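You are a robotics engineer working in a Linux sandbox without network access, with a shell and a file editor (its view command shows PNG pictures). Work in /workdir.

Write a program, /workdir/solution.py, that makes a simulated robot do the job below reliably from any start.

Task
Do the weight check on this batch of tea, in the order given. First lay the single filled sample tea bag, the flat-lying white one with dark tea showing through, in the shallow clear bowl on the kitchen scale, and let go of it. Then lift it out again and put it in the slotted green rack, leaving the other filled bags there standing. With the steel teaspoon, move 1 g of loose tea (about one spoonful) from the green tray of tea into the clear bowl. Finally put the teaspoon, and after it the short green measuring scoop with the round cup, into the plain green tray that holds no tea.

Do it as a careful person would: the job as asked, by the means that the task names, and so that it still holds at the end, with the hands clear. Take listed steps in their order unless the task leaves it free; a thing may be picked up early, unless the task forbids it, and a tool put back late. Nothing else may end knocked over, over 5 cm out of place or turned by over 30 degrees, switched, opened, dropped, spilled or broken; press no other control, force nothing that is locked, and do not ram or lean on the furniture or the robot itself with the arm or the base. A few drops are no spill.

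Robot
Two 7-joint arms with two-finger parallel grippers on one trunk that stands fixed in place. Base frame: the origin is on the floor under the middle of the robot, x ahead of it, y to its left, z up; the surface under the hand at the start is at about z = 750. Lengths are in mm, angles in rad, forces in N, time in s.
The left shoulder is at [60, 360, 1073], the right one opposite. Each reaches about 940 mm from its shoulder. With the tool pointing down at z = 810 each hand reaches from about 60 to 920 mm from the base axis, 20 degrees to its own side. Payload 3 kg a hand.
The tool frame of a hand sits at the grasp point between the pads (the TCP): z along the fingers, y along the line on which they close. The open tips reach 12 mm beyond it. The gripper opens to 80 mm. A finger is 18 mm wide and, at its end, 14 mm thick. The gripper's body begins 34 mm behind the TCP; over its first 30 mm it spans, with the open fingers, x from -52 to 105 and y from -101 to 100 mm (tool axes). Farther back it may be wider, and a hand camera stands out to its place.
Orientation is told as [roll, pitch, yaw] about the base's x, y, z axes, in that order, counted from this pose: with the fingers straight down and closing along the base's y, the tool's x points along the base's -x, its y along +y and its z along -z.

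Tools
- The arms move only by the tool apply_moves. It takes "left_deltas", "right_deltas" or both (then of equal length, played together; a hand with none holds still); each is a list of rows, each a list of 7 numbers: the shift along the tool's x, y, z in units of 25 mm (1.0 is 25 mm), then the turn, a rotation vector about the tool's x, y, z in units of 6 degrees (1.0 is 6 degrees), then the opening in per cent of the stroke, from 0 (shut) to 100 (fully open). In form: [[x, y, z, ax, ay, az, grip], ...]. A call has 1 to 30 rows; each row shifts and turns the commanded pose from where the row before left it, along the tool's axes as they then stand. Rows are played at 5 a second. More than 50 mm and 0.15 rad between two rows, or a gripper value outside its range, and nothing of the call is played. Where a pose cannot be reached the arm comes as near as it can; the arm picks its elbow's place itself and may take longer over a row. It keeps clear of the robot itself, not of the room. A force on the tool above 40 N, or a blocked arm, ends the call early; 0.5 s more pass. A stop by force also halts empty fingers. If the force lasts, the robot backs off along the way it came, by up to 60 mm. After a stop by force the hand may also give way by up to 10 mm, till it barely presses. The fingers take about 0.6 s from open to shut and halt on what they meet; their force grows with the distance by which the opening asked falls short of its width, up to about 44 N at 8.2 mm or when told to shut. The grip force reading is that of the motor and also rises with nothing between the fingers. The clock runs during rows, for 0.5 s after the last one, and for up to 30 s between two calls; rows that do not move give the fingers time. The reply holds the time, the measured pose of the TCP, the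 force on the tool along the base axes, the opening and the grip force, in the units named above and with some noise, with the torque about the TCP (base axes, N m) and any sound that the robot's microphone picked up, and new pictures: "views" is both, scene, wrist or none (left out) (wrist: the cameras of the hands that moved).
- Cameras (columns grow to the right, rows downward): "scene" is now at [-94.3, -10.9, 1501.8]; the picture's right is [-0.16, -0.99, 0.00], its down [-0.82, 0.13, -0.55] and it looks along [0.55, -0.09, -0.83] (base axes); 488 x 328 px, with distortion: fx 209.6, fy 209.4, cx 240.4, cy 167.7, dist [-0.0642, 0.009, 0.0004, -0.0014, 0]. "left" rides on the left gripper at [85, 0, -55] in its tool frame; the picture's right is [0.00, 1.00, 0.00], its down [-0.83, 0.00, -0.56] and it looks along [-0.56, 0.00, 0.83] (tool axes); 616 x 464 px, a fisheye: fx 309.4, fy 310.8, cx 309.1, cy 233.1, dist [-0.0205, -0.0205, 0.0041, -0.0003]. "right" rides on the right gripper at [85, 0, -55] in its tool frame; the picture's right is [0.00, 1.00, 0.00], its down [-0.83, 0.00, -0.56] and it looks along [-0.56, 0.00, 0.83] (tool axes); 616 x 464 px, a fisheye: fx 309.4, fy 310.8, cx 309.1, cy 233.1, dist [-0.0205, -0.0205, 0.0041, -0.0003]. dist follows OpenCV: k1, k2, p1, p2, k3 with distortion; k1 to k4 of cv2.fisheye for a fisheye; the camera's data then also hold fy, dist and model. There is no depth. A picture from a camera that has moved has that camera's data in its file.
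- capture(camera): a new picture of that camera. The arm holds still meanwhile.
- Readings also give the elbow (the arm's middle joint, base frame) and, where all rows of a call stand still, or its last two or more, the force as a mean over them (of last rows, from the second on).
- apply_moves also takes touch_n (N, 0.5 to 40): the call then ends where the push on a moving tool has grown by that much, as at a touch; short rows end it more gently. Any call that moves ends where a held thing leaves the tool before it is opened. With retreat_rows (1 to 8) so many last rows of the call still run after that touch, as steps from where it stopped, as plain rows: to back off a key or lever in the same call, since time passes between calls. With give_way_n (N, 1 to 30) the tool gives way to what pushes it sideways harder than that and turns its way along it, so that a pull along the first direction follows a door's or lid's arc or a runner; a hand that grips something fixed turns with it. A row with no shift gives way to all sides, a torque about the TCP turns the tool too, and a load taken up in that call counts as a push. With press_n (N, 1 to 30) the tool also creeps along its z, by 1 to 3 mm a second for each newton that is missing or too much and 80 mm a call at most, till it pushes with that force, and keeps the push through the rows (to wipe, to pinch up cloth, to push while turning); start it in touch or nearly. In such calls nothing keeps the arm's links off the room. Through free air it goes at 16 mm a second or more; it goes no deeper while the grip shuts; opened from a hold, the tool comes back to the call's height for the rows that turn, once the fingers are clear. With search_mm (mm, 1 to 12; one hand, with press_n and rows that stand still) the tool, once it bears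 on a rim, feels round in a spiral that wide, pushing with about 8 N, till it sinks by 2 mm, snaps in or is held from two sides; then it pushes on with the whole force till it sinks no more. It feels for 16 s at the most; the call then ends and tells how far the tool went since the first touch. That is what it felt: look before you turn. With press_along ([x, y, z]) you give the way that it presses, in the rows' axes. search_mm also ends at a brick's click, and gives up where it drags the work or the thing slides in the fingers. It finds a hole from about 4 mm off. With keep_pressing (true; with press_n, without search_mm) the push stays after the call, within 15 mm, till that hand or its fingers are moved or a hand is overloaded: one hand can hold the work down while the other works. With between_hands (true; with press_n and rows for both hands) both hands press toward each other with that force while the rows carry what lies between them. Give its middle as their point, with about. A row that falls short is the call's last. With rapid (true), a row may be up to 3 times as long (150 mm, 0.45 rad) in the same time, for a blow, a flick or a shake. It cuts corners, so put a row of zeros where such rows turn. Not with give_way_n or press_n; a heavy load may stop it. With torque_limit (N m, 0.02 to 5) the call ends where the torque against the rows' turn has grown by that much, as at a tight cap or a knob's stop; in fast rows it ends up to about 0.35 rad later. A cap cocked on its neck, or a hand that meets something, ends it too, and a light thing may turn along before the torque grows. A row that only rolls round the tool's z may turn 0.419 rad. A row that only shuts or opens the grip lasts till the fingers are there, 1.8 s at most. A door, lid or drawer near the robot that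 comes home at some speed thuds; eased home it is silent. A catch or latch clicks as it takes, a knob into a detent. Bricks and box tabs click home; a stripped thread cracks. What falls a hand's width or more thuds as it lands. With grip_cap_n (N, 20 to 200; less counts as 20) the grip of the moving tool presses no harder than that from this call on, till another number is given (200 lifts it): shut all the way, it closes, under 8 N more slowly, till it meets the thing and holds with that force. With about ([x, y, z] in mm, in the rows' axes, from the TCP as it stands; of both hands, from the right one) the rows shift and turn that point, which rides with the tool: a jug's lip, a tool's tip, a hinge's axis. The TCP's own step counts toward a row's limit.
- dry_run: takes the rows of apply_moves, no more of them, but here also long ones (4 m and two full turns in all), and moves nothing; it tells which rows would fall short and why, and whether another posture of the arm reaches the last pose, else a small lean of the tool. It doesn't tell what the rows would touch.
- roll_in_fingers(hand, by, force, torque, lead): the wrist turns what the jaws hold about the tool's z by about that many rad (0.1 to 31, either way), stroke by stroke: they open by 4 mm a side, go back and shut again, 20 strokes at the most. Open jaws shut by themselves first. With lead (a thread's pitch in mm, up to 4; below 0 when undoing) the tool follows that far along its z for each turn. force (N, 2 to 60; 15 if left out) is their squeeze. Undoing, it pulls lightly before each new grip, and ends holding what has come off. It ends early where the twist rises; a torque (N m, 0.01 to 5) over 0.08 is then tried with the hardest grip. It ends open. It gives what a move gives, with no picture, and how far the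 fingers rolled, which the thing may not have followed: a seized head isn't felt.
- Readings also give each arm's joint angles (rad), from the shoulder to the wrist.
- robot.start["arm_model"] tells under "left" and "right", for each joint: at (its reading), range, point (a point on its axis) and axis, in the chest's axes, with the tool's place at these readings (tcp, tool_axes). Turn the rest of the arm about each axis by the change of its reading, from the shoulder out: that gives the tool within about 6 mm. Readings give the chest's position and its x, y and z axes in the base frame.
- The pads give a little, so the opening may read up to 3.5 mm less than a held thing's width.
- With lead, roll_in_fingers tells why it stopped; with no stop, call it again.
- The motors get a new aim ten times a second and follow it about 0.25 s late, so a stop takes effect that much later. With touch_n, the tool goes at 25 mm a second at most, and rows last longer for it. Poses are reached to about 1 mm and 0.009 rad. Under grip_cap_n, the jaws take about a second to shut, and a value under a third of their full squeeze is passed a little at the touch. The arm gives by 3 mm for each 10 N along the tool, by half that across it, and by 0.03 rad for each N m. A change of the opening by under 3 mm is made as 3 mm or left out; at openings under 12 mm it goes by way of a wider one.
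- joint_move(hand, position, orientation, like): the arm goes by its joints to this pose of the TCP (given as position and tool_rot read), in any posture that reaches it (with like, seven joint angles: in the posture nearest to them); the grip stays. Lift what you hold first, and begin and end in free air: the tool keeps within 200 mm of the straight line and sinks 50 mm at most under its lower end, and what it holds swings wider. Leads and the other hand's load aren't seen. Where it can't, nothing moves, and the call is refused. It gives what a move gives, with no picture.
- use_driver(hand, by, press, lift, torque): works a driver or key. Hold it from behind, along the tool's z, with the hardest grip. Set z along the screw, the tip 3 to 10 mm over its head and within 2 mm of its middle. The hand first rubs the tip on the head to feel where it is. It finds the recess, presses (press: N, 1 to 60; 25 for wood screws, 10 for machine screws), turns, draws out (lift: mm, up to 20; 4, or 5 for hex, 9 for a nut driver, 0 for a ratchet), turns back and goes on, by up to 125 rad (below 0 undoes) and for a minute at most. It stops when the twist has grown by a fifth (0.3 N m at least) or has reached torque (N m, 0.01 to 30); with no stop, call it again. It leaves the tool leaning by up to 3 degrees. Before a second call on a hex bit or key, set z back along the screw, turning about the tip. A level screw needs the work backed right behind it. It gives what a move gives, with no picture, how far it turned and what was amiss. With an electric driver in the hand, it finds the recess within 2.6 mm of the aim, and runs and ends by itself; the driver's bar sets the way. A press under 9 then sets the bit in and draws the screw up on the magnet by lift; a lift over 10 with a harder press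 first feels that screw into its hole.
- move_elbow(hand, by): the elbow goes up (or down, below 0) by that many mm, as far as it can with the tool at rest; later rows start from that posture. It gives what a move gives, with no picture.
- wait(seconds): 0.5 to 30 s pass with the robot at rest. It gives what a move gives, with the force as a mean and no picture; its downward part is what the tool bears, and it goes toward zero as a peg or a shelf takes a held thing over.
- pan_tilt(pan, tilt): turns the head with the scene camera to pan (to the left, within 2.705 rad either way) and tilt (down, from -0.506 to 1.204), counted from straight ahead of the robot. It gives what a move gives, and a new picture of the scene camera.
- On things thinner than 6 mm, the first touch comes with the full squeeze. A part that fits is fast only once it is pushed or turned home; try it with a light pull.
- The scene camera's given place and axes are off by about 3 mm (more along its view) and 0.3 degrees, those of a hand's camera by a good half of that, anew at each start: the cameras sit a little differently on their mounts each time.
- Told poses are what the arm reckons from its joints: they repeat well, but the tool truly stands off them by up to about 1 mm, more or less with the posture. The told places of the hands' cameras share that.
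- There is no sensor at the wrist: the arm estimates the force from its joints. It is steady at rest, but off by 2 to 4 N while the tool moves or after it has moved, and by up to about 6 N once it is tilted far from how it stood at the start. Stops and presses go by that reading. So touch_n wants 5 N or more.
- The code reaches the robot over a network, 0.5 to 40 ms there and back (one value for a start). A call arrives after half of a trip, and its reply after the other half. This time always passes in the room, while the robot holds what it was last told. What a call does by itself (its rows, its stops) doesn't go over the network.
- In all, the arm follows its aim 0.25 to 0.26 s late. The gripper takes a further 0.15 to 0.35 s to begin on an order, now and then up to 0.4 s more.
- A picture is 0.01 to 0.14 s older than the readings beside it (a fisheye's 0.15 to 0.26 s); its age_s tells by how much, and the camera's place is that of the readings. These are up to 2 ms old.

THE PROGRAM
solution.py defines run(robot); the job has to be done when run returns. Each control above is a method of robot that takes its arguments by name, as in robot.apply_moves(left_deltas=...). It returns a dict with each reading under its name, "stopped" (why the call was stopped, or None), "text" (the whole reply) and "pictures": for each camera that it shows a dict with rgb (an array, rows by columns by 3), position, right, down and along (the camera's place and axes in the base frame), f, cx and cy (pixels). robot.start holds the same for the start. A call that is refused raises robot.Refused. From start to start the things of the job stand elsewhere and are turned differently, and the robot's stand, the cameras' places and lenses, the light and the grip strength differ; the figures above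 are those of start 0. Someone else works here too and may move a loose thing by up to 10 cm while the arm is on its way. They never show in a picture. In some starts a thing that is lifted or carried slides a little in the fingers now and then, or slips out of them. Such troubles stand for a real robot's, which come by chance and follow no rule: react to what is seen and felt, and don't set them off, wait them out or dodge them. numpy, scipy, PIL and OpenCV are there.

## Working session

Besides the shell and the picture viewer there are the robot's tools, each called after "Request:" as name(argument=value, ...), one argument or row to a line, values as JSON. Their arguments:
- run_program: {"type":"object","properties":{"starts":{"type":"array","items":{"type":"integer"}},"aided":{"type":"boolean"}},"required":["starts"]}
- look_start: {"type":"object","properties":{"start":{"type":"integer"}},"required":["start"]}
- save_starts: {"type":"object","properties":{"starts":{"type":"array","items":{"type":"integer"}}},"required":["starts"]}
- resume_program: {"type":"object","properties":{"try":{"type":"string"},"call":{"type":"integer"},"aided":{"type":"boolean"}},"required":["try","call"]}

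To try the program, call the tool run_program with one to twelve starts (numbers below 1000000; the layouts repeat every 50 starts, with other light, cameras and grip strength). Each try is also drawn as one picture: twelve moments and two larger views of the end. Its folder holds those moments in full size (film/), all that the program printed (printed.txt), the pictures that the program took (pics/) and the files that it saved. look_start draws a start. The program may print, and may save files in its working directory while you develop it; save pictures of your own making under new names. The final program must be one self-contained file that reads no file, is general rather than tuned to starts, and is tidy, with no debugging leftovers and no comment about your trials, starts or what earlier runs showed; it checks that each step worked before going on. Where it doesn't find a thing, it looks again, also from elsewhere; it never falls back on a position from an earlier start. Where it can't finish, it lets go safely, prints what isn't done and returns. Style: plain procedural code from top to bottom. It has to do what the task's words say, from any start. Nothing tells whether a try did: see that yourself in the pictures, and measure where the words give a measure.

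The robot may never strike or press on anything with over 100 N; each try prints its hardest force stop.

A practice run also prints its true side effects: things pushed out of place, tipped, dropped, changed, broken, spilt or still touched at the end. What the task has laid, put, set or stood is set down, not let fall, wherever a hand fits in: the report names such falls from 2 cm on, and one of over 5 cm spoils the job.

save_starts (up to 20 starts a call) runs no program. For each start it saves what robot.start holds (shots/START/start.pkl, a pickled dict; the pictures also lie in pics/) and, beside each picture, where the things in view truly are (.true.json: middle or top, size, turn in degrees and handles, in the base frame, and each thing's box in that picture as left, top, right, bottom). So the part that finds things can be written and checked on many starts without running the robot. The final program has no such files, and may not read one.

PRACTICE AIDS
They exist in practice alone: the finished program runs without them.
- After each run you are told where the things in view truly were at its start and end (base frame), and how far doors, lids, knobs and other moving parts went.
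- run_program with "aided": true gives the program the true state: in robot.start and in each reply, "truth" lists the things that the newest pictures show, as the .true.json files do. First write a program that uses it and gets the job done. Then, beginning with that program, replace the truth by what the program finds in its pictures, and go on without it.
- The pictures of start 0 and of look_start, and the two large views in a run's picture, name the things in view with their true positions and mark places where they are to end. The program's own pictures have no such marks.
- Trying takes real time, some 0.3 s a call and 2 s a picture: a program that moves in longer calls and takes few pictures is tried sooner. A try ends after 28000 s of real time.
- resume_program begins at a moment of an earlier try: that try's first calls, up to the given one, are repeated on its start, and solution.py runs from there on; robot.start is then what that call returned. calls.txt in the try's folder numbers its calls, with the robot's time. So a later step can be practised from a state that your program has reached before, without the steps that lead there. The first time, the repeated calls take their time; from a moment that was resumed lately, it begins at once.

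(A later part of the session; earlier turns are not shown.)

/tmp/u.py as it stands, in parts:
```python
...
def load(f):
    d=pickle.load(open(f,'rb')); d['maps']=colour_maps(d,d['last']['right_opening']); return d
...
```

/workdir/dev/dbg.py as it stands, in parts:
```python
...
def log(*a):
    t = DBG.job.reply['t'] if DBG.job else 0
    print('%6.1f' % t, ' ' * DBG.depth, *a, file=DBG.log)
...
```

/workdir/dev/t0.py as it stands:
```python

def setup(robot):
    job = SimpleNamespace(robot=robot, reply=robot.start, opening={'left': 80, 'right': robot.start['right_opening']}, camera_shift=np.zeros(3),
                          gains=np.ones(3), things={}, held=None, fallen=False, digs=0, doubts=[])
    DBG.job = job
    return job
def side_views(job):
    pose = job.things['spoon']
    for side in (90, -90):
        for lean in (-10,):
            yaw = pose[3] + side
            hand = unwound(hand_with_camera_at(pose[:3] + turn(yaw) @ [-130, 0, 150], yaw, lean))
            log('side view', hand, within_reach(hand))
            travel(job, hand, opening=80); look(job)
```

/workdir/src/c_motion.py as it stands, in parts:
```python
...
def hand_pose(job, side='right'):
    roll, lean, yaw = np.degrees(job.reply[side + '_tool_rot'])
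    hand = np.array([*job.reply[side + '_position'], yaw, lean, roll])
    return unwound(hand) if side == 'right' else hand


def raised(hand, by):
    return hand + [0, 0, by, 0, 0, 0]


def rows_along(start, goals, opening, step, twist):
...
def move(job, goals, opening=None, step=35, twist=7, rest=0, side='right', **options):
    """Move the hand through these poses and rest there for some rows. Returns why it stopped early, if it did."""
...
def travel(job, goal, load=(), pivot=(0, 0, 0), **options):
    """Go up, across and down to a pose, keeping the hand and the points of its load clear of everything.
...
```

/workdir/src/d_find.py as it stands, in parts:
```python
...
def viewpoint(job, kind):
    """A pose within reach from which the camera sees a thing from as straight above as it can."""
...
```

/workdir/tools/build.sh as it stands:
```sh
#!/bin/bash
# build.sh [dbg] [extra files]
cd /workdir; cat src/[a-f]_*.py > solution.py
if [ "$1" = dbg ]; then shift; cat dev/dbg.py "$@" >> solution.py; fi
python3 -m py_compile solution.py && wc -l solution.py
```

Request:
run_program(
  starts=[212,213,214,215,216,217,218,219,262,257],
  aided=true,
)

```text
start 212: the program ran to its end; ended at 451 s after 283 calls; force stops 0; side effects: none; picture: runs/045_start212/film.png
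truly, at the start (base frame, mm): sample tea bag middle [590.0, 67.0, 757.0], turned -90.0 degrees; weighing bowl middle [729.0, -314.0, 801.0], turned -90.0 degrees; slotted rack middle [801.0, 265.0, 781.0], turned -90.0 degrees; teaspoon middle [582.0, -112.0, 757.0], turned -76.0 degrees; tea tray middle [802.0, -130.0, 780.0], turned -88.0 degrees; bright green tray middle [791.0, 36.0, 780.0], turned -87.0 degrees; measuring scoop middle [541.0, -479.0, 763.0], turned 101.0 degrees; filled tea bag middle [703.0, 173.0, 825.0], turned -89.0 degrees; filled tea bag middle [723.0, 174.0, 825.0], turned -90.0 degrees; tare button middle [639.0, -301.0, 772.0], slid to -0.0 (shut 0.0, open 2.0); power button middle [645.0, -281.0, 772.0], slid to -0.0 (shut 0.0, open 2.0); filled tea bag middle [740.0, 173.0, 824.0], turned -89.0 degrees; filled tea bag middle [710.0, 250.0, 825.0], turned -89.0 degrees; filled tea bag middle [757.0, 172.0, 826.0], turned -90.0 degrees; filled tea bag middle [727.0, 249.0, 826.0], turned -91.0 degrees; filled tea bag middle [778.0, 173.0, 825.0], turned -91.0 degrees
truly, at the end (base frame, mm): sample tea bag middle [643.0, 220.0, 781.0]; weighing bowl middle [729.0, -314.0, 801.0], turned -90.0 degrees; slotted rack middle [801.0, 265.0, 781.0], turned -90.0 degrees; teaspoon middle [789.0, 10.0, 761.0], turned 3.0 degrees; tea tray middle [802.0, -130.0, 780.0], turned -88.0 degrees; bright green tray middle [790.0, 36.0, 780.0], turned -87.0 degrees; measuring scoop middle [703.0, 37.0, 767.0], turned 164.0 degrees; tare button middle [639.0, -301.0, 772.0], slid to -0.0 (shut 0.0, open 2.0); power button middle [645.0, -281.0, 772.0], slid to -0.0 (shut 0.0, open 2.0); kitchen scale middle [706.0, -308.0, 766.0], turned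 -105.0 degrees; empty tea bag middle [677.0, -456.0, 758.0]; empty tea bag middle [687.0, -466.0, 757.0]; pink basket middle [747.0, -462.0, 786.0], turned -91.0 degrees; empty tea bag middle [766.0, -465.0, 797.0]; bag bundle middle [795.0, -464.0, 798.0], turned -91.0 degrees
truly, parts that move: tare button slides from 0 (shut) to 2 (open) mm: -0 at the start, -0 to -0 on the way, -0 at the end; power button slides from 0 (shut) to 2 (open) mm: -0 at the start, -0 to -0 on the way, -0 at the end
tea in the bowl: about 0.92 g
done

start 213: the program ran to its end; ended at 381 s after 239 calls; force stops 0; side effects: none; picture: runs/045_start213/film.png
truly, at the start (base frame, mm): sample tea bag middle [590.0, 67.0, 757.0], turned -90.0 degrees; weighing bowl middle [729.0, -314.0, 801.0], turned -90.0 degrees; slotted rack middle [801.0, 265.0, 781.0], turned -90.0 degrees; teaspoon middle [522.0, -157.0, 757.0], turned -83.0 degrees; tea tray middle [802.0, -130.0, 780.0], turned -89.0 degrees; bright green tray middle [791.0, 36.0, 780.0], turned -87.0 degrees; measuring scoop middle [537.0, -387.0, 763.0], turned 89.0 degrees; tare button middle [639.0, -301.0, 772.0], slid to -0.0 (shut 0.0, open 2.0); power button middle [645.0, -281.0, 772.0], slid to -0.0 (shut 0.0, open 2.0); kitchen scale middle [706.0, -308.0, 766.0], turned -105.0 degrees; empty tea bag middle [676.0, -452.0, 756.0]; empty tea bag middle [677.0, -457.0, 758.0]; empty tea bag middle [687.0, -466.0, 757.0]; empty tea bag middle [766.0, -466.0, 797.0]; pink basket middle [747.0, -463.0, 786.0], turned -91.0 degrees; bag bundle middle [795.0, -464.0, 798.0], turned -91.0 degrees
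truly, at the end (base frame, mm): sample tea bag middle [628.0, 223.0, 782.0]; weighing bowl middle [729.0, -314.0, 801.0], turned -90.0 degrees; slotted rack middle [801.0, 265.0, 781.0], turned -90.0 degrees; teaspoon middle [779.0, 10.0, 761.0], turned 2.0 degrees; tea tray middle [802.0, -130.0, 780.0], turned -89.0 degrees; bright green tray middle [791.0, 36.0, 780.0], turned -87.0 degrees; measuring scoop middle [714.0, 30.0, 767.0], turned -15.0 degrees; tare button middle [639.0, -301.0, 772.0], slid to -0.0 (shut 0.0, open 2.0); power button middle [645.0, -281.0, 772.0], slid to -0.0 (shut 0.0, open 2.0); kitchen scale middle [706.0, -308.0, 766.0], turned -105.0 degrees; empty tea bag middle [676.0, -452.0, 756.0]; empty tea bag middle [677.0, -457.0, 758.0]; empty tea bag middle [687.0, -466.0, 757.0]; pink basket middle [747.0, -463.0, 786.0], turned -91.0 degrees; empty tea bag middle [766.0, -466.0, 797.0]; bag bundle middle [795.0, -464.0, 798.0], turned -91.0 degrees
truly, parts that move: tare button slides from 0 (shut) to 2 (open) mm: -0 at the start, -0 to -0 on the way, -0 at the end; power button slides from 0 (shut) to 2 (open) mm: -0 at the start, -0 to -0 on the way, -0 at the end
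tea in the bowl: about 0.92 g
done

start 214: the program ran to its end; ended at 699 s after 421 calls; force stops 0; side effects: none; picture: runs/045_start214/film.png
truly, at the start (base frame, mm): sample tea bag middle [490.0, 117.0, 757.0], turned -90.0 degrees; weighing bowl middle [629.0, -264.0, 801.0], turned -90.0 degrees; slotted rack middle [701.0, 315.0, 781.0], turned -90.0 degrees; teaspoon middle [450.0, -13.0, 757.0], turned 143.0 degrees; tea tray middle [702.0, -80.0, 780.0], turned -89.0 degrees; bright green tray middle [691.0, 86.0, 780.0], turned -87.0 degrees; measuring scoop middle [446.0, -210.0, 763.0], turned 175.0 degrees; tare button middle [539.0, -251.0, 772.0], slid to -0.0 (shut 0.0, open 2.0); power button middle [545.0, -231.0, 772.0], slid to -0.0 (shut 0.0, open 2.0); kitchen scale middle [606.0, -258.0, 766.0], turned -105.0 degrees; filled tea bag middle [603.0, 223.0, 825.0], turned -89.0 degrees; filled tea bag middle [623.0, 223.0, 825.0], turned -90.0 degrees; filled tea bag middle [640.0, 223.0, 824.0], turned -89.0 degrees; filled tea bag middle [610.0, 299.0, 825.0], turned -89.0 degrees; empty tea bag middle [576.0, -402.0, 756.0]; empty tea bag middle [577.0, -407.0, 758.0]
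truly, at the end (base frame, mm): sample tea bag middle [533.0, 272.0, 781.0]; weighing bowl middle [629.0, -264.0, 801.0], turned -90.0 degrees; slotted rack middle [701.0, 315.0, 781.0], turned -90.0 degrees; teaspoon middle [708.0, 67.0, 761.0], turned 7.0 degrees; tea tray middle [702.0, -80.0, 780.0], turned -89.0 degrees; bright green tray middle [691.0, 86.0, 780.0], turned -87.0 degrees; measuring scoop middle [609.0, 76.0, 767.0], turned -124.0 degrees; tare button middle [539.0, -251.0, 772.0], slid to -0.0 (shut 0.0, open 2.0); power button middle [545.0, -231.0, 772.0], slid to -0.0 (shut 0.0, open 2.0); kitchen scale middle [606.0, -258.0, 766.0], turned -105.0 degrees; empty tea bag middle [576.0, -402.0, 756.0]; empty tea bag middle [577.0, -407.0, 758.0]; empty tea bag middle [587.0, -416.0, 757.0]; empty tea bag middle [666.0, -416.0, 797.0]; pink basket middle [647.0, -413.0, 786.0], turned -91.0 degrees; bag bundle middle [695.0, -414.0, 798.0], turned -91.0 degrees
truly, parts that move: tare button slides from 0 (shut) to 2 (open) mm: -0 at the start, -0 to -0 on the way, -0 at the end; power button slides from 0 (shut) to 2 (open) mm: -0 at the start, -0 to -0 on the way, -0 at the end
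tea in the bowl: about 0.89 g
done

start 215: the program ran to its end; ended at 422 s after 268 calls; force stops 0; side effects: none; picture: runs/045_start215/film.png
truly, at the start (base frame, mm): sample tea bag middle [540.0, 17.0, 757.0], turned -90.0 degrees; weighing bowl middle [679.0, -364.0, 801.0], turned -90.0 degrees; slotted rack middle [751.0, 215.0, 781.0], turned -90.0 degrees; teaspoon middle [486.0, -220.0, 757.0], turned 58.0 degrees; tea tray middle [752.0, -180.0, 780.0], turned -89.0 degrees; bright green tray middle [741.0, -14.0, 780.0], turned -87.0 degrees; measuring scoop middle [478.0, -410.0, 763.0], turned -48.0 degrees; tare button middle [589.0, -351.0, 772.0], slid to -0.0 (shut 0.0, open 2.0); power button middle [595.0, -331.0, 772.0], slid to -0.0 (shut 0.0, open 2.0); kitchen scale middle [656.0, -358.0, 766.0], turned -105.0 degrees; empty tea bag middle [716.0, -516.0, 797.0]; empty tea bag middle [626.0, -502.0, 756.0]; empty tea bag middle [627.0, -507.0, 758.0]; filled tea bag middle [653.0, 123.0, 825.0], turned -89.0 degrees; pink basket middle [697.0, -513.0, 786.0], turned -91.0 degrees; empty tea bag middle [617.0, -508.0, 754.0]
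truly, at the end (base frame, mm): sample tea bag middle [597.0, 172.0, 782.0]; weighing bowl middle [679.0, -364.0, 801.0], turned -90.0 degrees; slotted rack middle [751.0, 215.0, 781.0], turned -90.0 degrees; teaspoon middle [771.0, -40.0, 761.0], turned 3.0 degrees; tea tray middle [752.0, -180.0, 780.0], turned -89.0 degrees; bright green tray middle [742.0, -14.0, 780.0], turned -87.0 degrees; measuring scoop middle [675.0, -4.0, 767.0], turned 57.0 degrees; power button middle [595.0, -331.0, 772.0], slid to -0.0 (shut 0.0, open 2.0); tare button middle [589.0, -351.0, 772.0], slid to -0.0 (shut 0.0, open 2.0); kitchen scale middle [656.0, -358.0, 766.0], turned -105.0 degrees; empty tea bag middle [626.0, -502.0, 756.0]; empty tea bag middle [627.0, -507.0, 758.0]; empty tea bag middle [637.0, -516.0, 757.0]; pink basket middle [697.0, -513.0, 786.0], turned -91.0 degrees; empty tea bag middle [716.0, -516.0, 797.0]; bag bundle middle [745.0, -514.0, 798.0], turned -91.0 degrees
truly, parts that move: tare button slides from 0 (shut) to 2 (open) mm: -0 at the start, -0 to -0 on the way, -0 at the end; power button slides from 0 (shut) to 2 (open) mm: -0 at the start, -0 to -0 on the way, -0 at the end
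tea in the bowl: about 0.94 g
done

start 216: the program ran to its end; ended at 467 s after 291 calls; force stops 0; side effects: none; picture: runs/045_start216/film.png
truly, at the start (base frame, mm): sample tea bag middle [490.0, 67.0, 757.0], turned -90.0 degrees; weighing bowl middle [629.0, -314.0, 801.0], turned -90.0 degrees; slotted rack middle [701.0, 265.0, 781.0], turned -90.0 degrees; teaspoon middle [444.0, -133.0, 757.0], turned -173.0 degrees; tea tray middle [702.0, -130.0, 780.0], turned -88.0 degrees; bright green tray middle [691.0, 36.0, 780.0], turned -87.0 degrees; measuring scoop middle [450.0, -332.0, 763.0], turned -90.0 degrees; filled tea bag middle [603.0, 173.0, 825.0], turned -89.0 degrees; filled tea bag middle [623.0, 174.0, 825.0], turned -90.0 degrees; filled tea bag middle [640.0, 173.0, 824.0], turned -89.0 degrees; filled tea bag middle [657.0, 172.0, 826.0], turned -90.0 degrees; filled tea bag middle [678.0, 173.0, 825.0], turned -91.0 degrees; filled tea bag middle [610.0, 250.0, 825.0], turned -89.0 degrees; filled tea bag middle [627.0, 249.0, 826.0], turned -91.0 degrees; filled tea bag middle [695.0, 173.0, 825.0], turned -90.0 degrees; filled tea bag middle [647.0, 249.0, 824.0], turned -89.0 degrees
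truly, at the end (base frame, mm): sample tea bag middle [543.0, 214.0, 782.0]; weighing bowl middle [629.0, -314.0, 801.0], turned -90.0 degrees; slotted rack middle [701.0, 266.0, 781.0], turned -90.0 degrees; teaspoon middle [721.0, 12.0, 761.0], turned 2.0 degrees; tea tray middle [702.0, -130.0, 780.0], turned -88.0 degrees; bright green tray middle [691.0, 36.0, 780.0], turned -87.0 degrees; measuring scoop middle [628.0, 36.0, 767.0], turned 3.0 degrees; tare button middle [539.0, -301.0, 772.0], slid to -0.0 (shut 0.0, open 2.0); power button middle [545.0, -281.0, 772.0], slid to -0.0 (shut 0.0, open 2.0); kitchen scale middle [606.0, -308.0, 766.0], turned -105.0 degrees; empty tea bag middle [576.0, -452.0, 756.0]; empty tea bag middle [577.0, -456.0, 758.0]; empty tea bag middle [587.0, -466.0, 757.0]; empty tea bag middle [666.0, -465.0, 797.0]; pink basket middle [647.0, -462.0, 786.0], turned -91.0 degrees; bag bundle middle [695.0, -464.0, 798.0], turned -91.0 degrees
truly, parts that move: tare button slides from 0 (shut) to 2 (open) mm: -0 at the start, -0 to -0 on the way, -0 at the end; power button slides from 0 (shut) to 2 (open) mm: -0 at the start, -0 to -0 on the way, -0 at the end
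tea in the bowl: about 0.94 g
done

start 217: the program ran to its end; ended at 491 s after 296 calls; force stops 0; side effects: none; picture: runs/045_start217/film.png
truly, at the start (base frame, mm): sample tea bag middle [540.0, 117.0, 757.0], turned -90.0 degrees; weighing bowl middle [679.0, -264.0, 801.0], turned -90.0 degrees; slotted rack middle [751.0, 315.0, 781.0], turned -90.0 degrees; teaspoon middle [505.0, -158.0, 757.0], turned 85.0 degrees; tea tray middle [752.0, -80.0, 780.0], turned -89.0 degrees; bright green tray middle [741.0, 86.0, 780.0], turned -87.0 degrees; measuring scoop middle [478.0, -450.0, 763.0], turned -51.0 degrees; filled tea bag middle [673.0, 223.0, 825.0], turned -90.0 degrees; filled tea bag middle [653.0, 223.0, 825.0], turned -89.0 degrees; filled tea bag middle [690.0, 223.0, 824.0], turned -89.0 degrees; filled tea bag middle [707.0, 222.0, 826.0], turned -90.0 degrees; filled tea bag middle [728.0, 223.0, 825.0], turned -91.0 degrees; filled tea bag middle [745.0, 223.0, 825.0], turned -90.0 degrees; filled tea bag middle [767.0, 223.0, 824.0], turned -91.0 degrees; filled tea bag middle [784.0, 221.0, 827.0], turned -91.0 degrees; filled tea bag middle [801.0, 223.0, 828.0], turned -90.0 degrees
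truly, at the end (base frame, mm): sample tea bag middle [588.0, 253.0, 781.0]; weighing bowl middle [679.0, -264.0, 801.0], turned -90.0 degrees; slotted rack middle [751.0, 315.0, 781.0], turned -90.0 degrees; teaspoon middle [771.0, 62.0, 761.0], turned 3.0 degrees; tea tray middle [752.0, -80.0, 780.0], turned -89.0 degrees; bright green tray middle [741.0, 86.0, 780.0], turned -87.0 degrees; measuring scoop middle [677.0, 90.0, 767.0], turned 19.0 degrees; tare button middle [589.0, -251.0, 772.0], slid to -0.0 (shut 0.0, open 2.0); power button middle [595.0, -231.0, 772.0], slid to -0.0 (shut 0.0, open 2.0); kitchen scale middle [656.0, -258.0, 766.0], turned -105.0 degrees; empty tea bag middle [626.0, -402.0, 756.0]; empty tea bag middle [627.0, -407.0, 758.0]; empty tea bag middle [637.0, -416.0, 757.0]; pink basket middle [697.0, -413.0, 786.0], turned -91.0 degrees; empty tea bag middle [716.0, -416.0, 797.0]; bag bundle middle [745.0, -414.0, 798.0], turned -91.0 degrees
truly, parts that move: tare button slides from 0 (shut) to 2 (open) mm: -0 at the start, -0 to -0 on the way, -0 at the end; power button slides from 0 (shut) to 2 (open) mm: -0 at the start, -0 to -0 on the way, -0 at the end
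tea in the bowl: about 0.91 g
done

start 218: the program ran to its end; ended at 473 s after 299 calls; force stops 0; side effects: none; picture: runs/045_start218/film.png
truly, at the start (base frame, mm): sample tea bag middle [490.0, 17.0, 757.0], turned -90.0 degrees; weighing bowl middle [629.0, -364.0, 801.0], turned -90.0 degrees; slotted rack middle [701.0, 215.0, 781.0], turned -90.0 degrees; teaspoon middle [443.0, -277.0, 757.0], turned -104.0 degrees; tea tray middle [702.0, -180.0, 780.0], turned -88.0 degrees; bright green tray middle [691.0, -14.0, 780.0], turned -87.0 degrees; measuring scoop middle [439.0, -522.0, 763.0], turned -66.0 degrees; filled tea bag middle [603.0, 123.0, 825.0], turned -89.0 degrees; filled tea bag middle [623.0, 124.0, 825.0], turned -90.0 degrees; filled tea bag middle [640.0, 123.0, 824.0], turned -89.0 degrees; filled tea bag middle [657.0, 122.0, 826.0], turned -90.0 degrees; filled tea bag middle [678.0, 123.0, 825.0], turned -91.0 degrees; filled tea bag middle [695.0, 123.0, 825.0], turned -90.0 degrees; filled tea bag middle [717.0, 124.0, 824.0], turned -91.0 degrees; filled tea bag middle [610.0, 200.0, 825.0], turned -89.0 degrees; filled tea bag middle [734.0, 121.0, 827.0], turned -91.0 degrees
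truly, at the end (base frame, mm): sample tea bag middle [546.0, 166.0, 781.0]; weighing bowl middle [629.0, -364.0, 801.0], turned -90.0 degrees; slotted rack middle [701.0, 216.0, 781.0], turned -90.0 degrees; teaspoon middle [721.0, -39.0, 761.0], turned 2.0 degrees; tea tray middle [702.0, -180.0, 780.0], turned -88.0 degrees; bright green tray middle [691.0, -14.0, 780.0], turned -87.0 degrees; measuring scoop middle [622.0, -14.0, 767.0], turned -13.0 degrees; power button middle [545.0, -331.0, 772.0], slid to -0.0 (shut 0.0, open 2.0); tare button middle [539.0, -351.0, 772.0], slid to -0.0 (shut 0.0, open 2.0); kitchen scale middle [606.0, -358.0, 766.0], turned -105.0 degrees; empty tea bag middle [578.0, -502.0, 756.0]; empty tea bag middle [579.0, -507.0, 758.0]; empty tea bag middle [590.0, -516.0, 757.0]; empty tea bag middle [669.0, -516.0, 798.0]; pink basket middle [651.0, -513.0, 786.0], turned -91.0 degrees; bag bundle middle [698.0, -514.0, 798.0], turned -91.0 degrees
truly, parts that move: tare button slides from 0 (shut) to 2 (open) mm: -0 at the start, -0 to -0 on the way, -0 at the end; power button slides from 0 (shut) to 2 (open) mm: -0 at the start, -0 to -0 on the way, -0 at the end
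tea in the bowl: about 1.02 g
done

start 219: the program ran to its end; ended at 368 s after 232 calls; force stops 0; side effects: none; picture: runs/045_start219/film.png
truly, at the start (base frame, mm): sample tea bag middle [590.0, 17.0, 757.0], turned -90.0 degrees; weighing bowl middle [729.0, -364.0, 801.0], turned -90.0 degrees; slotted rack middle [801.0, 215.0, 781.0], turned -90.0 degrees; teaspoon middle [543.0, -162.0, 757.0], turned 4.0 degrees; tea tray middle [802.0, -180.0, 780.0], turned -89.0 degrees; bright green tray middle [791.0, -14.0, 780.0], turned -87.0 degrees; measuring scoop middle [524.0, -323.0, 763.0], turned 109.0 degrees; filled tea bag middle [703.0, 123.0, 825.0], turned -89.0 degrees; filled tea bag middle [723.0, 123.0, 825.0], turned -90.0 degrees; filled tea bag middle [740.0, 123.0, 824.0], turned -89.0 degrees; tare button middle [639.0, -351.0, 772.0], slid to -0.0 (shut 0.0, open 2.0); filled tea bag middle [710.0, 199.0, 825.0], turned -89.0 degrees; power button middle [645.0, -331.0, 772.0], slid to -0.0 (shut 0.0, open 2.0); filled tea bag middle [757.0, 122.0, 826.0], turned -90.0 degrees; filled tea bag middle [727.0, 198.0, 826.0], turned -91.0 degrees; filled tea bag middle [748.0, 199.0, 824.0], turned -89.0 degrees
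truly, at the end (base frame, mm): sample tea bag middle [643.0, 163.0, 781.0]; weighing bowl middle [729.0, -364.0, 801.0], turned -90.0 degrees; slotted rack middle [801.0, 215.0, 781.0], turned -90.0 degrees; teaspoon middle [818.0, -38.0, 761.0], turned 2.0 degrees; tea tray middle [802.0, -180.0, 780.0], turned -89.0 degrees; bright green tray middle [791.0, -14.0, 780.0], turned -87.0 degrees; measuring scoop middle [718.0, -5.0, 767.0], turned 75.0 degrees; tare button middle [639.0, -351.0, 772.0], slid to -0.0 (shut 0.0, open 2.0); power button middle [645.0, -331.0, 772.0], slid to -0.0 (shut 0.0, open 2.0); kitchen scale middle [706.0, -358.0, 766.0], turned -105.0 degrees; empty tea bag middle [676.0, -502.0, 756.0]; empty tea bag middle [677.0, -507.0, 758.0]; empty tea bag middle [687.0, -516.0, 757.0]; pink basket middle [747.0, -513.0, 786.0], turned -91.0 degrees; empty tea bag middle [766.0, -516.0, 797.0]
truly, parts that move: tare button slides from 0 (shut) to 2 (open) mm: -0 at the start, -0 to -0 on the way, -0 at the end; power button slides from 0 (shut) to 2 (open) mm: -0 at the start, -0 to -0 on the way, -0 at the end
tea in the bowl: about 0.92 g
done

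start 262: the program ran to its end; ended at 430 s after 325 calls; force stops 0; side effects: none; picture: runs/045_start262/film.png
truly, at the start (base frame, mm): sample tea bag middle [590.0, 67.0, 757.0], turned -90.0 degrees; weighing bowl middle [729.0, -314.0, 801.0], turned -90.0 degrees; slotted rack middle [801.0, 265.0, 781.0], turned -90.0 degrees; teaspoon middle [582.0, -112.0, 757.0], turned -76.0 degrees; tea tray middle [802.0, -130.0, 780.0], turned -89.0 degrees; bright green tray middle [791.0, 36.0, 780.0], turned -87.0 degrees; measuring scoop middle [541.0, -480.0, 763.0], turned 101.0 degrees; tare button middle [639.0, -301.0, 772.0], slid to -0.0 (shut 0.0, open 2.0); power button middle [645.0, -281.0, 772.0], slid to -0.0 (shut 0.0, open 2.0); filled tea bag middle [703.0, 173.0, 825.0], turned -89.0 degrees; filled tea bag middle [723.0, 173.0, 825.0], turned -90.0 degrees; filled tea bag middle [740.0, 173.0, 824.0], turned -89.0 degrees; kitchen scale middle [706.0, -308.0, 766.0], turned -105.0 degrees; filled tea bag middle [757.0, 172.0, 826.0], turned -90.0 degrees; filled tea bag middle [710.0, 249.0, 825.0], turned -89.0 degrees; filled tea bag middle [727.0, 248.0, 826.0], turned -91.0 degrees
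truly, at the end (base frame, mm): sample tea bag middle [637.0, 204.0, 781.0]; weighing bowl middle [729.0, -314.0, 801.0], turned -90.0 degrees; slotted rack middle [801.0, 265.0, 781.0], turned -90.0 degrees; teaspoon middle [779.0, 9.0, 761.0], turned 3.0 degrees; tea tray middle [802.0, -130.0, 780.0], turned -89.0 degrees; bright green tray middle [791.0, 36.0, 780.0], turned -87.0 degrees; measuring scoop middle [539.0, -480.0, 763.0], turned 108.0 degrees; tare button middle [639.0, -301.0, 772.0], slid to -0.0 (shut 0.0, open 2.0); power button middle [645.0, -281.0, 772.0], slid to -0.0 (shut 0.0, open 2.0); kitchen scale middle [706.0, -308.0, 766.0], turned -105.0 degrees; empty tea bag middle [676.0, -452.0, 756.0]; empty tea bag middle [677.0, -457.0, 758.0]; empty tea bag middle [687.0, -466.0, 757.0]; pink basket middle [747.0, -463.0, 786.0], turned -91.0 degrees; empty tea bag middle [766.0, -466.0, 797.0]; bag bundle middle [795.0, -464.0, 798.0], turned -91.0 degrees
truly, parts that move: tare button slides from 0 (shut) to 2 (open) mm: -0 at the start, -0 to -0 on the way, -0 at the end; power button slides from 0 (shut) to 2 (open) mm: -0 at the start, -0 to -0 on the way, -0 at the end
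tea in the bowl: about 0.90 g
stow_scoop: there is no room for the scoop in the plain tray
stow_scoop: the hand did not get there
stow_scoop: the hand did not get there
stow_scoop: the hand did not get there
stow_scoop: the hand did not get there
stow_scoop: the hand did not get there
stow_scoop: the hand did not get there
stow_scoop: the hand did not get there
stow_scoop: the hand did not get there
stow_scoop: the hand did not get there
stow_scoop: the hand did not get there
stow_scoop: the hand did not get there
withdraw: the hand did not get there
withdraw: the hand did not get there
withdraw: the hand did not get there
withdraw: the hand did not get there
withdraw: the hand did not get there
withdraw: the hand did not get there
withdraw: the hand did not get there
withdraw: the hand did not get there
withdraw: the hand did not get there
withdraw: the hand did not get there
withdraw: the hand did not get there
withdraw: the hand did not get there
not done: put the scoop in the plain tray

start 257: the program ran to its end; ended at 549 s after 338 calls; force stops 0; side effects: none; picture: runs/045_start257/film.png
truly, at the start (base frame, mm): sample tea bag middle [490.0, 67.0, 757.0], turned -90.0 degrees; weighing bowl middle [629.0, -314.0, 801.0], turned -90.0 degrees; slotted rack middle [701.0, 265.0, 781.0], turned -90.0 degrees; teaspoon middle [504.0, -53.0, 757.0], turned 88.0 degrees; tea tray middle [702.0, -130.0, 780.0], turned -88.0 degrees; bright green tray middle [691.0, 36.0, 780.0], turned -87.0 degrees; measuring scoop middle [451.0, -335.0, 763.0], turned 69.0 degrees; filled tea bag middle [623.0, 174.0, 825.0], turned -90.0 degrees; filled tea bag middle [640.0, 173.0, 824.0], turned -89.0 degrees; filled tea bag middle [603.0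, 173.0, 825.0], turned -89.0 degrees; filled tea bag middle [657.0, 172.0, 826.0], turned -90.0 degrees; filled tea bag middle [678.0, 173.0, 825.0], turned -91.0 degrees; filled tea bag middle [627.0, 249.0, 826.0], turned -91.0 degrees; filled tea bag middle [695.0, 173.0, 825.0], turned -90.0 degrees; filled tea bag middle [610.0, 250.0, 825.0], turned -89.0 degrees; filled tea bag middle [647.0, 249.0, 824.0], turned -89.0 degrees
truly, at the end (base frame, mm): sample tea bag middle [549.0, 216.0, 781.0]; weighing bowl middle [629.0, -314.0, 801.0], turned -90.0 degrees; slotted rack middle [701.0, 266.0, 781.0], turned -90.0 degrees; teaspoon middle [721.0, 12.0, 761.0], turned 3.0 degrees; tea tray middle [702.0, -130.0, 780.0], turned -88.0 degrees; bright green tray middle [691.0, 36.0, 780.0], turned -87.0 degrees; measuring scoop middle [628.0, 33.0, 767.0], turned 2.0 degrees; tare button middle [539.0, -301.0, 772.0], slid to -0.0 (shut 0.0, open 2.0); power button middle [545.0, -281.0, 772.0], slid to -0.0 (shut 0.0, open 2.0); kitchen scale middle [606.0, -308.0, 766.0], turned -105.0 degrees; empty tea bag middle [576.0, -452.0, 756.0]; empty tea bag middle [577.0, -456.0, 758.0]; empty tea bag middle [587.0, -466.0, 757.0]; empty tea bag middle [666.0, -465.0, 797.0]; pink basket middle [647.0, -462.0, 786.0], turned -91.0 degrees; bag bundle middle [695.0, -464.0, 798.0], turned -91.0 degrees
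truly, parts that move: tare button slides from 0 (shut) to 2 (open) mm: -0 at the start, -0 to -0 on the way, -0 at the end; power button slides from 0 (shut) to 2 (open) mm: -0 at the start, -0 to -0 on the way, -0 at the end
tea in the bowl: about 0.89 g
done
```

```bash
cd /workdir; grep -n "" runs/045_start262/log.txt | sed -n '/pick_up spoon/,$p' | grep -v "pour\|weigh_by\|dig " | cut -c1-250 | tail -48 | head -26; tail -62 runs/045_start262/calls.txt | head -30 | tr '\n' ';'
```

```text
75: 349.2   spot pic spoon [780.5   8.8 753.    2.8] 130 -> ([779.6   9.9 753.    3.1] 0.24) p42 err [0.6 0.9 0.1] tilt 0
76: 349.2  persist stow_spoon -> True 
77: 351.7   spot pic plain tray [789.3  37.3 750.    2.9] 130 -> ([789.3  37.8 750.    2.8] 0.17) p43 err [-1.7  1.8 -0.2] tilt 0
78: 356.9   spot pic scoop [ 541.3 -493.   750.   100.5] 130 -> ([ 542.4 -491.   750.   100.5] 0.25) p44 err [-0.8  0.5 -0.5] tilt 0
79: 356.9   choose_grip scoop .. -> grip([ 0.  0. 27.] spin 234 lean -20 roll 10) 
80: 356.9     choose_grip scoop .. -> grip([ 0.  0. 27.] spin 234 lean -20 roll 10) 
81: 362.3     spot pic scoop [ 542.4 -491.   750.   100.5] 120 -> ([ 540.  -489.8  750.   101.7] 0.17) p45 err [-3.2  1.6  0.7] tilt 0
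82: 362.3    approach scoop .. -> grip([ 0.  0. 27.] spin 234 lean -20 roll 10) hand [ 542.6 -490.6  832.4  -25.3  -19.8    9.8] open 68.1 f 0 elbow [ 231. -413. 1346.]
83: 372.4   pick_up scoop .. -> None hand [ 550.1 -491.4  835.9  -25.   -19.6   10.4] open 48.6 f 18 elbow [ 234. -521. 1298.]
84: 372.4   choose_drop plain tray [(-86, 0), (-76, 0), (-66, 0)] .. [-20 -25 -15 -30 -10] (0) !! Mishap('there is no room for the scoop in the plain tray')
85: 378.8     move [array([ 540.8, -490.7,  776.5,  -25. ,  -19.6,   10.4])] -> stopped in row 6 (right hand): the force on the tool changed by as muc hand [ 541.2 -490.4  776.5  -25.   -19.6   10.4] F [-1.8, 1.1, 1.7] open 48.6
86: 381.6    set_down [ 540.8 -490.7  776.5  -25.   -19.6   10.4] -> None hand [ 541.2 -491.2  821.7  -24.9  -19.7   10.2] open 59.5 f 0 elbow [ 238. -504. 1305.]
87: 381.6   recover -> None hand [ 541.2 -491.2  821.7  -24.9  -19.7   10.2] open 59.5 f 0 elbow [ 238. -504. 1305.]
88: 384.7   recover -> None hand [ 592.4 -334.   911.1  -17.8  -15.8    7.4] open 80.1 f 0 elbow [ 272. -384. 1321.]
89: 386.4   recover -> None hand [ 594.9 -324.3  913.   -17.3  -15.8    7.4] open 80.1 f 0 elbow [ 274. -380. 1319.]
90: 388.0   recover -> None hand [ 596.3 -313.9  914.4  -16.8  -16.3    7.5] open 80.1 f 0 elbow [ 274. -375. 1320.]
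91: 389.7   recover -> None hand [ 598.7 -304.1  915.9  -16.9  -16.8    7.7] open 80.1 f 0 elbow [ 274. -369. 1320.]
92: 391.3   recover -> None hand [ 600.6 -294.1  917.   -16.4  -16.7    7.7] open 80.1 f 0 elbow [ 275. -360. 1319.]
93: 393.0   recover -> None hand [ 602.9 -284.5  918.5  -15.9  -17.2    7.8] open 80.1 f 0 elbow [ 276. -356. 1318.]
94: 394.6   recover -> None hand [ 604.6 -275.   919.6  -15.5  -17.7    7.9] open 80.1 f 0 elbow [ 276. -351. 1318.]
95: 396.3   recover -> None hand [ 605.2 -270.   920.9  -15.5  -17.7    7.9] open 80.1 f 0 elbow [ 276. -349. 1318.]
96: 398.0   recover -> None hand [ 606.1 -264.7  921.9  -15.   -18.2    8. ] open 80.1 f 0 elbow [ 276. -346. 1318.]
97: 399.6   recover -> None hand [ 607.7 -259.7  921.8  -15.   -18.2    8. ] open 80.1 f 0 elbow [ 277. -344. 1317.]
98: 400.3  persist stow_scoop -> False 
99: 401.2   recover -> None hand [ 607.9 -254.7  922.7  -14.5  -18.2    8. ] open 80.1 f 0 elbow [ 277. -342. 1316.]
100: 403.1   recover -> None hand [ 598.1 -257.6  927.   -14.   -18.2    8. ] open 80.1 f 0 elbow [ 269. -345. 1323.]
264 374.0 s apply_moves;265 375.2 s apply_moves;266 376.7 s apply_moves;267 378.8 s apply_moves;268 380.3 s apply_moves;269 381.6 s apply_moves;270 383.8 s apply_moves;271 384.7 s apply_moves;272 385.5 s apply_moves;273 386.4 s apply_moves;274 387.1 s apply_moves;275 388.0 s apply_moves;276 388.8 s apply_moves;277 389.7 s apply_moves;278 390.4 s apply_moves;279 391.3 s apply_moves;280 392.1 s apply_moves;281 393.0 s apply_moves;282 393.7 s apply_moves;283 394.6 s apply_moves;284 395.4 s apply_moves;285 396.3 s apply_moves;286 397.0 s apply_moves;287 398.0 s apply_moves;288 398.7 s apply_moves;289 399.6 s apply_moves;290 400.3 s apply_moves;291 401.2 s apply_moves;292 402.1 s apply_moves;293 403.1 s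 apply_moves;
```

```bash
cd /workdir; python3 - <<'E'
import pickle,glob,numpy as np
for f in sorted(glob.glob('runs/045_start262/p0[34]*.pkl'))[-9:]:
    p=pickle.load(open(f,'rb')); print(f[-24:],p['last']['right_joint angles'],np.round(p['hand']),p['last']['right_elbow'])
p=pickle.load(open('shots/0/start.pkl','rb'))
m=p['arm_model']['right']
print([ (j['range']) for j in (m['joints'] if 'joints' in m else m)] if not isinstance(m,dict) or 'joints' in m else m)
E
cat > dev/t6.py <<'E'

def run(robot):
    job = setup(robot)
    p = pickle.load(open('/workdir/runs/045_start262/p045_approach.pkl', 'rb'))
    job.things = p['things']; job.camera_shift = p['shift']; job.gains = p['gains']
    log(job.reply['right_joint angles'])
    goal = viewpoint(job, 'plain tray')
    log(robot.dry_run(right_deltas=rows_along(hand_pose(job), [raised(goal, 80), goal], 80, 150, 30))['text'])
    try: travel(job, goal, opening=80)
    except Mishap as m: log(m, job.reply['text'])
    try: travel(job, goal, opening=80)
    except Mishap as m: log(m, job.reply['text'])
    job.reply = robot.move_elbow(hand='right', by=200); log(job.reply['text'])
    try: travel(job, goal, opening=80)
    except Mishap as m: log(m, job.reply['text'])
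E
tools/build.sh dbg dev/t0.py dev/t6.py
```

```text
62/p037_weigh_by_eye.pkl [0.112, 0.45, 0.091, 2.129, -1.011, 0.14, -2.002] [ 666. -182.  876.  181.   28.    0.] [269.1, -329.0, 1322.0]
62/p038_weigh_by_eye.pkl [0.07, 0.45, 0.134, 2.129, -1.04, 0.154, -1.984] [ 664. -183.  877.  181.   28.    0.] [269.9, -333.9, 1322.0]
62/p039_weigh_by_eye.pkl [0.045, 0.452, 0.161, 2.126, -1.063, 0.161, -1.97] [ 664. -182.  876.  181.   28.    0.] [271.0, -337.1, 1322.1]
2/p040_measure_spoon.pkl [0.194, 0.379, 0.136, 2.354, -1.129, 0.162, -1.754] [ 544. -135.  830.  181.   20.   -0.] [246.9, -311.8, 1335.9]
start262/p041_put_in.pkl [0.244, 1.07, 0.422, 1.037, -0.49, 1.014, -2.503] [768.   8. 859. 183.   7.  -0.] [356.0, -251.1, 1159.0]
start262/p042_locate.pkl [0.499, 0.984, -0.019, 0.988, -0.03, 1.091, 0.504] [768.   9. 906.  -0.  -5.   0.] [332.1, -214.0, 1178.8]
start262/p043_locate.pkl [0.564, 0.73, -0.012, 1.133, -0.042, 1.204, 0.569] [ 716.   38. 1023.   -0.   -5.    0.] [291.0, -214.8, 1253.9]
start262/p044_locate.pkl [-0.03, 0.41, -0.208, 2.046, 0.024, 0.948, -0.251] [ 585. -493.  866.    0.   15.   -0.] [260.0, -383.2, 1330.2]
art262/p045_approach.pkl [-0.449, 0.333, 0.33, 2.459, 1.206, -0.04, -0.956] [ 543. -491.  832.  -25.  -20.   10.] [230.9, -412.9, 1345.9]
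{'at': [0.09687, 0.07348, 0.03107, 2.08497, -0.00262, 0.98279, 0.12985], 'range': [[-2.86234, 2.86234], [-1.72788, 1.72788], [-2.86234, 2.86234], [0.10472, 3.03687], [-2.86234, 2.86234], [-0.57596, 3.12414], [-3.64774, 2.07694]], 'point': [[60.0, -360.0, 0.0], [60.0, -360.0, 0.0], [83.1, -357.8, 315.1], [164.7, -347.2, 309.1], [527.0, -300.3, 164.9], [527.0, -300.3, 164.9], [614.3, -288.9, 57.9]], 'axis': [[0.0, 0.0, 1.0], [-0.0968, 0.9953, 0.0], [0.0731, 0.0071, 0.9973], [-0.1276, 0.9918, 0.0023], [0.8253, 0.1075, -0.5543], [-0.1291, 0.9916, 0.0], [0.0005, 0.0001, -1.0]], 'slides': [False, False, False, False, False, False, False], 'tcp': [614.4, -288.9, -42.1], 'tool_axes': [[-1.0, 0.0003, -0.0005], [0.0003, 1.0, 0.0001], [0.0005, 0.0001, -1.0]]}
1279 solution.py
```

Request:
resume_program(
  try="045_start262",
  call=269,
)

```text
start 262: the program ran to its end; ended at 388 s after 5 calls; force stops 0; side effects: none; picture: runs/046_start262/film.png
truly, at the start (base frame, mm): sample tea bag middle [590.0, 67.0, 757.0], turned -90.0 degrees; weighing bowl middle [729.0, -314.0, 801.0], turned -90.0 degrees; slotted rack middle [801.0, 265.0, 781.0], turned -90.0 degrees; teaspoon middle [582.0, -112.0, 757.0], turned -76.0 degrees; tea tray middle [802.0, -130.0, 780.0], turned -89.0 degrees; bright green tray middle [791.0, 36.0, 780.0], turned -87.0 degrees; measuring scoop middle [541.0, -480.0, 763.0], turned 101.0 degrees; tare button middle [639.0, -301.0, 772.0], slid to -0.0 (shut 0.0, open 2.0); power button middle [645.0, -281.0, 772.0], slid to -0.0 (shut 0.0, open 2.0); filled tea bag middle [703.0, 173.0, 825.0], turned -89.0 degrees; filled tea bag middle [723.0, 173.0, 825.0], turned -90.0 degrees; filled tea bag middle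 [740.0, 173.0, 824.0], turned -89.0 degrees; kitchen scale middle [706.0, -308.0, 766.0], turned -105.0 degrees; filled tea bag middle [757.0, 172.0, 826.0], turned -90.0 degrees; filled tea bag middle [710.0, 249.0, 825.0], turned -89.0 degrees; filled tea bag middle [727.0, 248.0, 826.0], turned -91.0 degrees
truly, at the end (base frame, mm): sample tea bag middle [637.0, 204.0, 781.0]; weighing bowl middle [729.0, -314.0, 801.0], turned -90.0 degrees; slotted rack middle [801.0, 265.0, 781.0], turned -90.0 degrees; teaspoon middle [779.0, 9.0, 761.0], turned 3.0 degrees; tea tray middle [802.0, -130.0, 780.0], turned -89.0 degrees; bright green tray middle [791.0, 36.0, 780.0], turned -87.0 degrees; measuring scoop middle [539.0, -480.0, 763.0], turned 108.0 degrees; tare button middle [639.0, -301.0, 772.0], slid to -0.0 (shut 0.0, open 2.0); power button middle [645.0, -281.0, 772.0], slid to -0.0 (shut 0.0, open 2.0); kitchen scale middle [706.0, -308.0, 766.0], turned -105.0 degrees; empty tea bag middle [676.0, -452.0, 756.0]; empty tea bag middle [677.0, -457.0, 758.0]; empty tea bag middle [687.0, -466.0, 757.0]; pink basket middle [747.0, -463.0, 786.0], turned -91.0 degrees; empty tea bag middle [766.0, -466.0, 797.0]; bag bundle middle [795.0, -464.0, 798.0], turned -91.0 degrees
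truly, parts that move: tare button slides from 0 (shut) to 2 (open) mm: -0 at the start, -0 to -0 on the way, -0 at the end; power button slides from 0 (shut) to 2 (open) mm: -0 at the start, -0 to -0 on the way, -0 at the end
```

```bash
cd /workdir; grep -v "^left\|chest\|head pan\|_force\|torque\|opening" runs/046_start262/log.txt | cut -c1-700
```

```text
 381.6  [-0.956, 0.592, 0.867, 2.239, 1.859, -0.333, -1.799]
 381.6  right hand would fall short: row 2, 3, 4, 5, 6 (row 2: joint 5, 6 at its end (1 is at the shoulder); short by 53.0 mm and 0.052 rad; another posture of the arm reaches the last pose)
 384.6  the hand did not get there t: 384.6
right_position: [592.8, -334.5, 911.7]
right_tool_rot: [0.126, -0.272, -0.307]
right_joint angles: [-0.255, 0.469, 0.389, 1.841, 2.857, -0.576, -2.564]
right_elbow: [271.9, -383.0, 1319.9]
right hand out of reach, approached as far as the arm can: row 8 (row 8: joint 5, 6 at its end (1 is at the shoulder); short by 33.0 mm and 0.035 rad)
right joints allow a turn about the tool's z of: [4.538, -1.047]
 386.1  the hand did not get there t: 386.1
right_position: [594.6, -323.8, 913.2]
right_tool_rot: [0.127, -0.281, -0.3]
right_joint angles: [-0.232, 0.469, 0.389, 1.838, 2.845, -0.574, -2.541]
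right_elbow: [273.1, -377.9, 1319.9]
right hand out of reach, approached as far as the arm can: row 1 (row 1: joint 5, 6 at its end (1 is at the shoulder); short by 24.0 mm and 0.035 rad)
right joints allow a turn about the tool's z of: [4.538, -1.222]
 386.9  t: 386.9
right_position: [594.5, -324.1, 913.3]
right_tool_rot: [0.127, -0.281, -0.3]
right_joint angles: [-0.234, 0.469, 0.391, 1.84, 2.845, -0.572, -2.541]
right_elbow: [271.9, -378.1, 1320.1]
right hand out of reach, approached as far as the arm can: row 1
 387.6  the hand did not get there t: 387.6
right_position: [596.3, -313.6, 914.4]
right_tool_rot: [0.131, -0.29, -0.298]
right_joint angles: [-0.206, 0.468, 0.387, 1.838, 2.831, -0.567, -2.51]
right_elbow: [273.0, -372.9, 1321.1]
right hand out of reach, approached as far as the arm can: row 1 (row 1: joint 5, 6 at its end (1 is at the shoulder); short by 23.0 mm and 0.035 rad)
right joints allow a turn about the tool's z of: [4.538, -1.222]
```

```bash
cd /workdir; sed -n '228,240p;262,265p' runs/045_start262/calls.txt | tr '\n' ';'; cat > dev/t6.py <<'E'

def run(robot):
    job = setup(robot); job.opening['right'] = 0
    p = pickle.load(open('/workdir/runs/045_start262/p045_approach.pkl', 'rb'))
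    job.things = p['things']; job.camera_shift = p['shift']; job.gains = p['gains']
    def show(n): log(n, job.reply['right_joint angles'], job.reply['right_elbow'], hand_pose(job), job.reply['right_opening'])
    goal = np.array([712.5, 41.1, 783.9, 39.1, -10, 0])
    def dry(): log(robot.dry_run(right_deltas=rows_along(hand_pose(job), [raised(goal, 80), goal], 0, 150, 30))['text'])
    show('start'); dry()
    for _ in range(2):
        job.reply = robot.move_elbow(hand='right', by=200); show('elbow'); dry()
    move(job, [np.array([560, -490, 840, -25, 0, 0])]); show('upright'); dry()
    job.reply = robot.move_elbow(hand='right', by=200); show('elbow'); dry()
E
tools/build.sh dbg dev/t0.py dev/t6.py; grep -n "372.4" runs/045_start262/calls.txt | head -2
```

```text
228 357.7 s dry_run;229 358.1 s dry_run;230 361.6 s apply_moves;231 362.3 s apply_moves;232 362.3 s capture;233 363.5 s apply_moves;234 365.4 s apply_moves;235 366.9 s apply_moves;236 368.6 s apply_moves;237 369.8 s apply_moves;238 372.4 s apply_moves;239 372.7 s dry_run;240 372.7 s dry_run;262 373.1 s dry_run;263 373.1 s dry_run;264 374.0 s apply_moves;265 375.2 s apply_moves;1277 solution.py
238:238 372.4 s apply_moves
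```

Request:
resume_program(
  try="045_start262",
  call=238,
)

```text
start 262: the program ran to its end; ended at 377 s after 9 calls; force stops 0; side effects: scoop is still touched; picture: runs/047_start262/film.png
truly, at the start (base frame, mm): sample tea bag middle [590.0, 67.0, 757.0], turned -90.0 degrees; weighing bowl middle [729.0, -314.0, 801.0], turned -90.0 degrees; slotted rack middle [801.0, 265.0, 781.0], turned -90.0 degrees; teaspoon middle [582.0, -112.0, 757.0], turned -76.0 degrees; tea tray middle [802.0, -130.0, 780.0], turned -89.0 degrees; bright green tray middle [791.0, 36.0, 780.0], turned -87.0 degrees; measuring scoop middle [541.0, -480.0, 763.0], turned 101.0 degrees; tare button middle [639.0, -301.0, 772.0], slid to -0.0 (shut 0.0, open 2.0); power button middle [645.0, -281.0, 772.0], slid to -0.0 (shut 0.0, open 2.0); filled tea bag middle [703.0, 173.0, 825.0], turned -89.0 degrees; filled tea bag middle [723.0, 173.0, 825.0], turned -90.0 degrees; filled tea bag middle [740.0, 173.0, 824.0], turned -89.0 degrees; kitchen scale middle [706.0, -308.0, 766.0], turned -105.0 degrees; filled tea bag middle [757.0, 172.0, 826.0], turned -90.0 degrees; filled tea bag middle [710.0, 249.0, 825.0], turned -89.0 degrees; filled tea bag middle [727.0, 248.0, 826.0], turned -91.0 degrees
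truly, at the end (base frame, mm): sample tea bag middle [637.0, 204.0, 781.0]; weighing bowl middle [729.0, -314.0, 801.0], turned -90.0 degrees; slotted rack middle [801.0, 265.0, 781.0], turned -90.0 degrees; teaspoon middle [779.0, 9.0, 761.0], turned 3.0 degrees; tea tray middle [802.0, -130.0, 780.0], turned -89.0 degrees; bright green tray middle [791.0, 36.0, 780.0], turned -87.0 degrees; measuring scoop middle [551.0, -480.0, 824.0], turned 106.0 degrees; empty tea bag middle [667.0, -458.0, 754.0]; empty tea bag middle [677.0, -457.0, 758.0]; empty tea bag middle [676.0, -452.0, 756.0]; empty tea bag middle [687.0, -466.0, 757.0]; pink basket middle [747.0, -463.0, 786.0], turned -91.0 degrees; empty tea bag middle [766.0, -466.0, 797.0]; tare button middle [639.0, -301.0, 772.0], slid to -0.0 (shut 0.0, open 2.0); power button middle [645.0, -281.0, 772.0], slid to -0.0 (shut 0.0, open 2.0); bag bundle middle [795.0, -464.0, 798.0], turned -91.0 degrees
truly, parts that move: tare button slides from 0 (shut) to 2 (open) mm: -0 at the start, -0 to -0 on the way, -0 at the end; power button slides from 0 (shut) to 2 (open) mm: -0 at the start, -0 to -0 on the way, -0 at the end
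```

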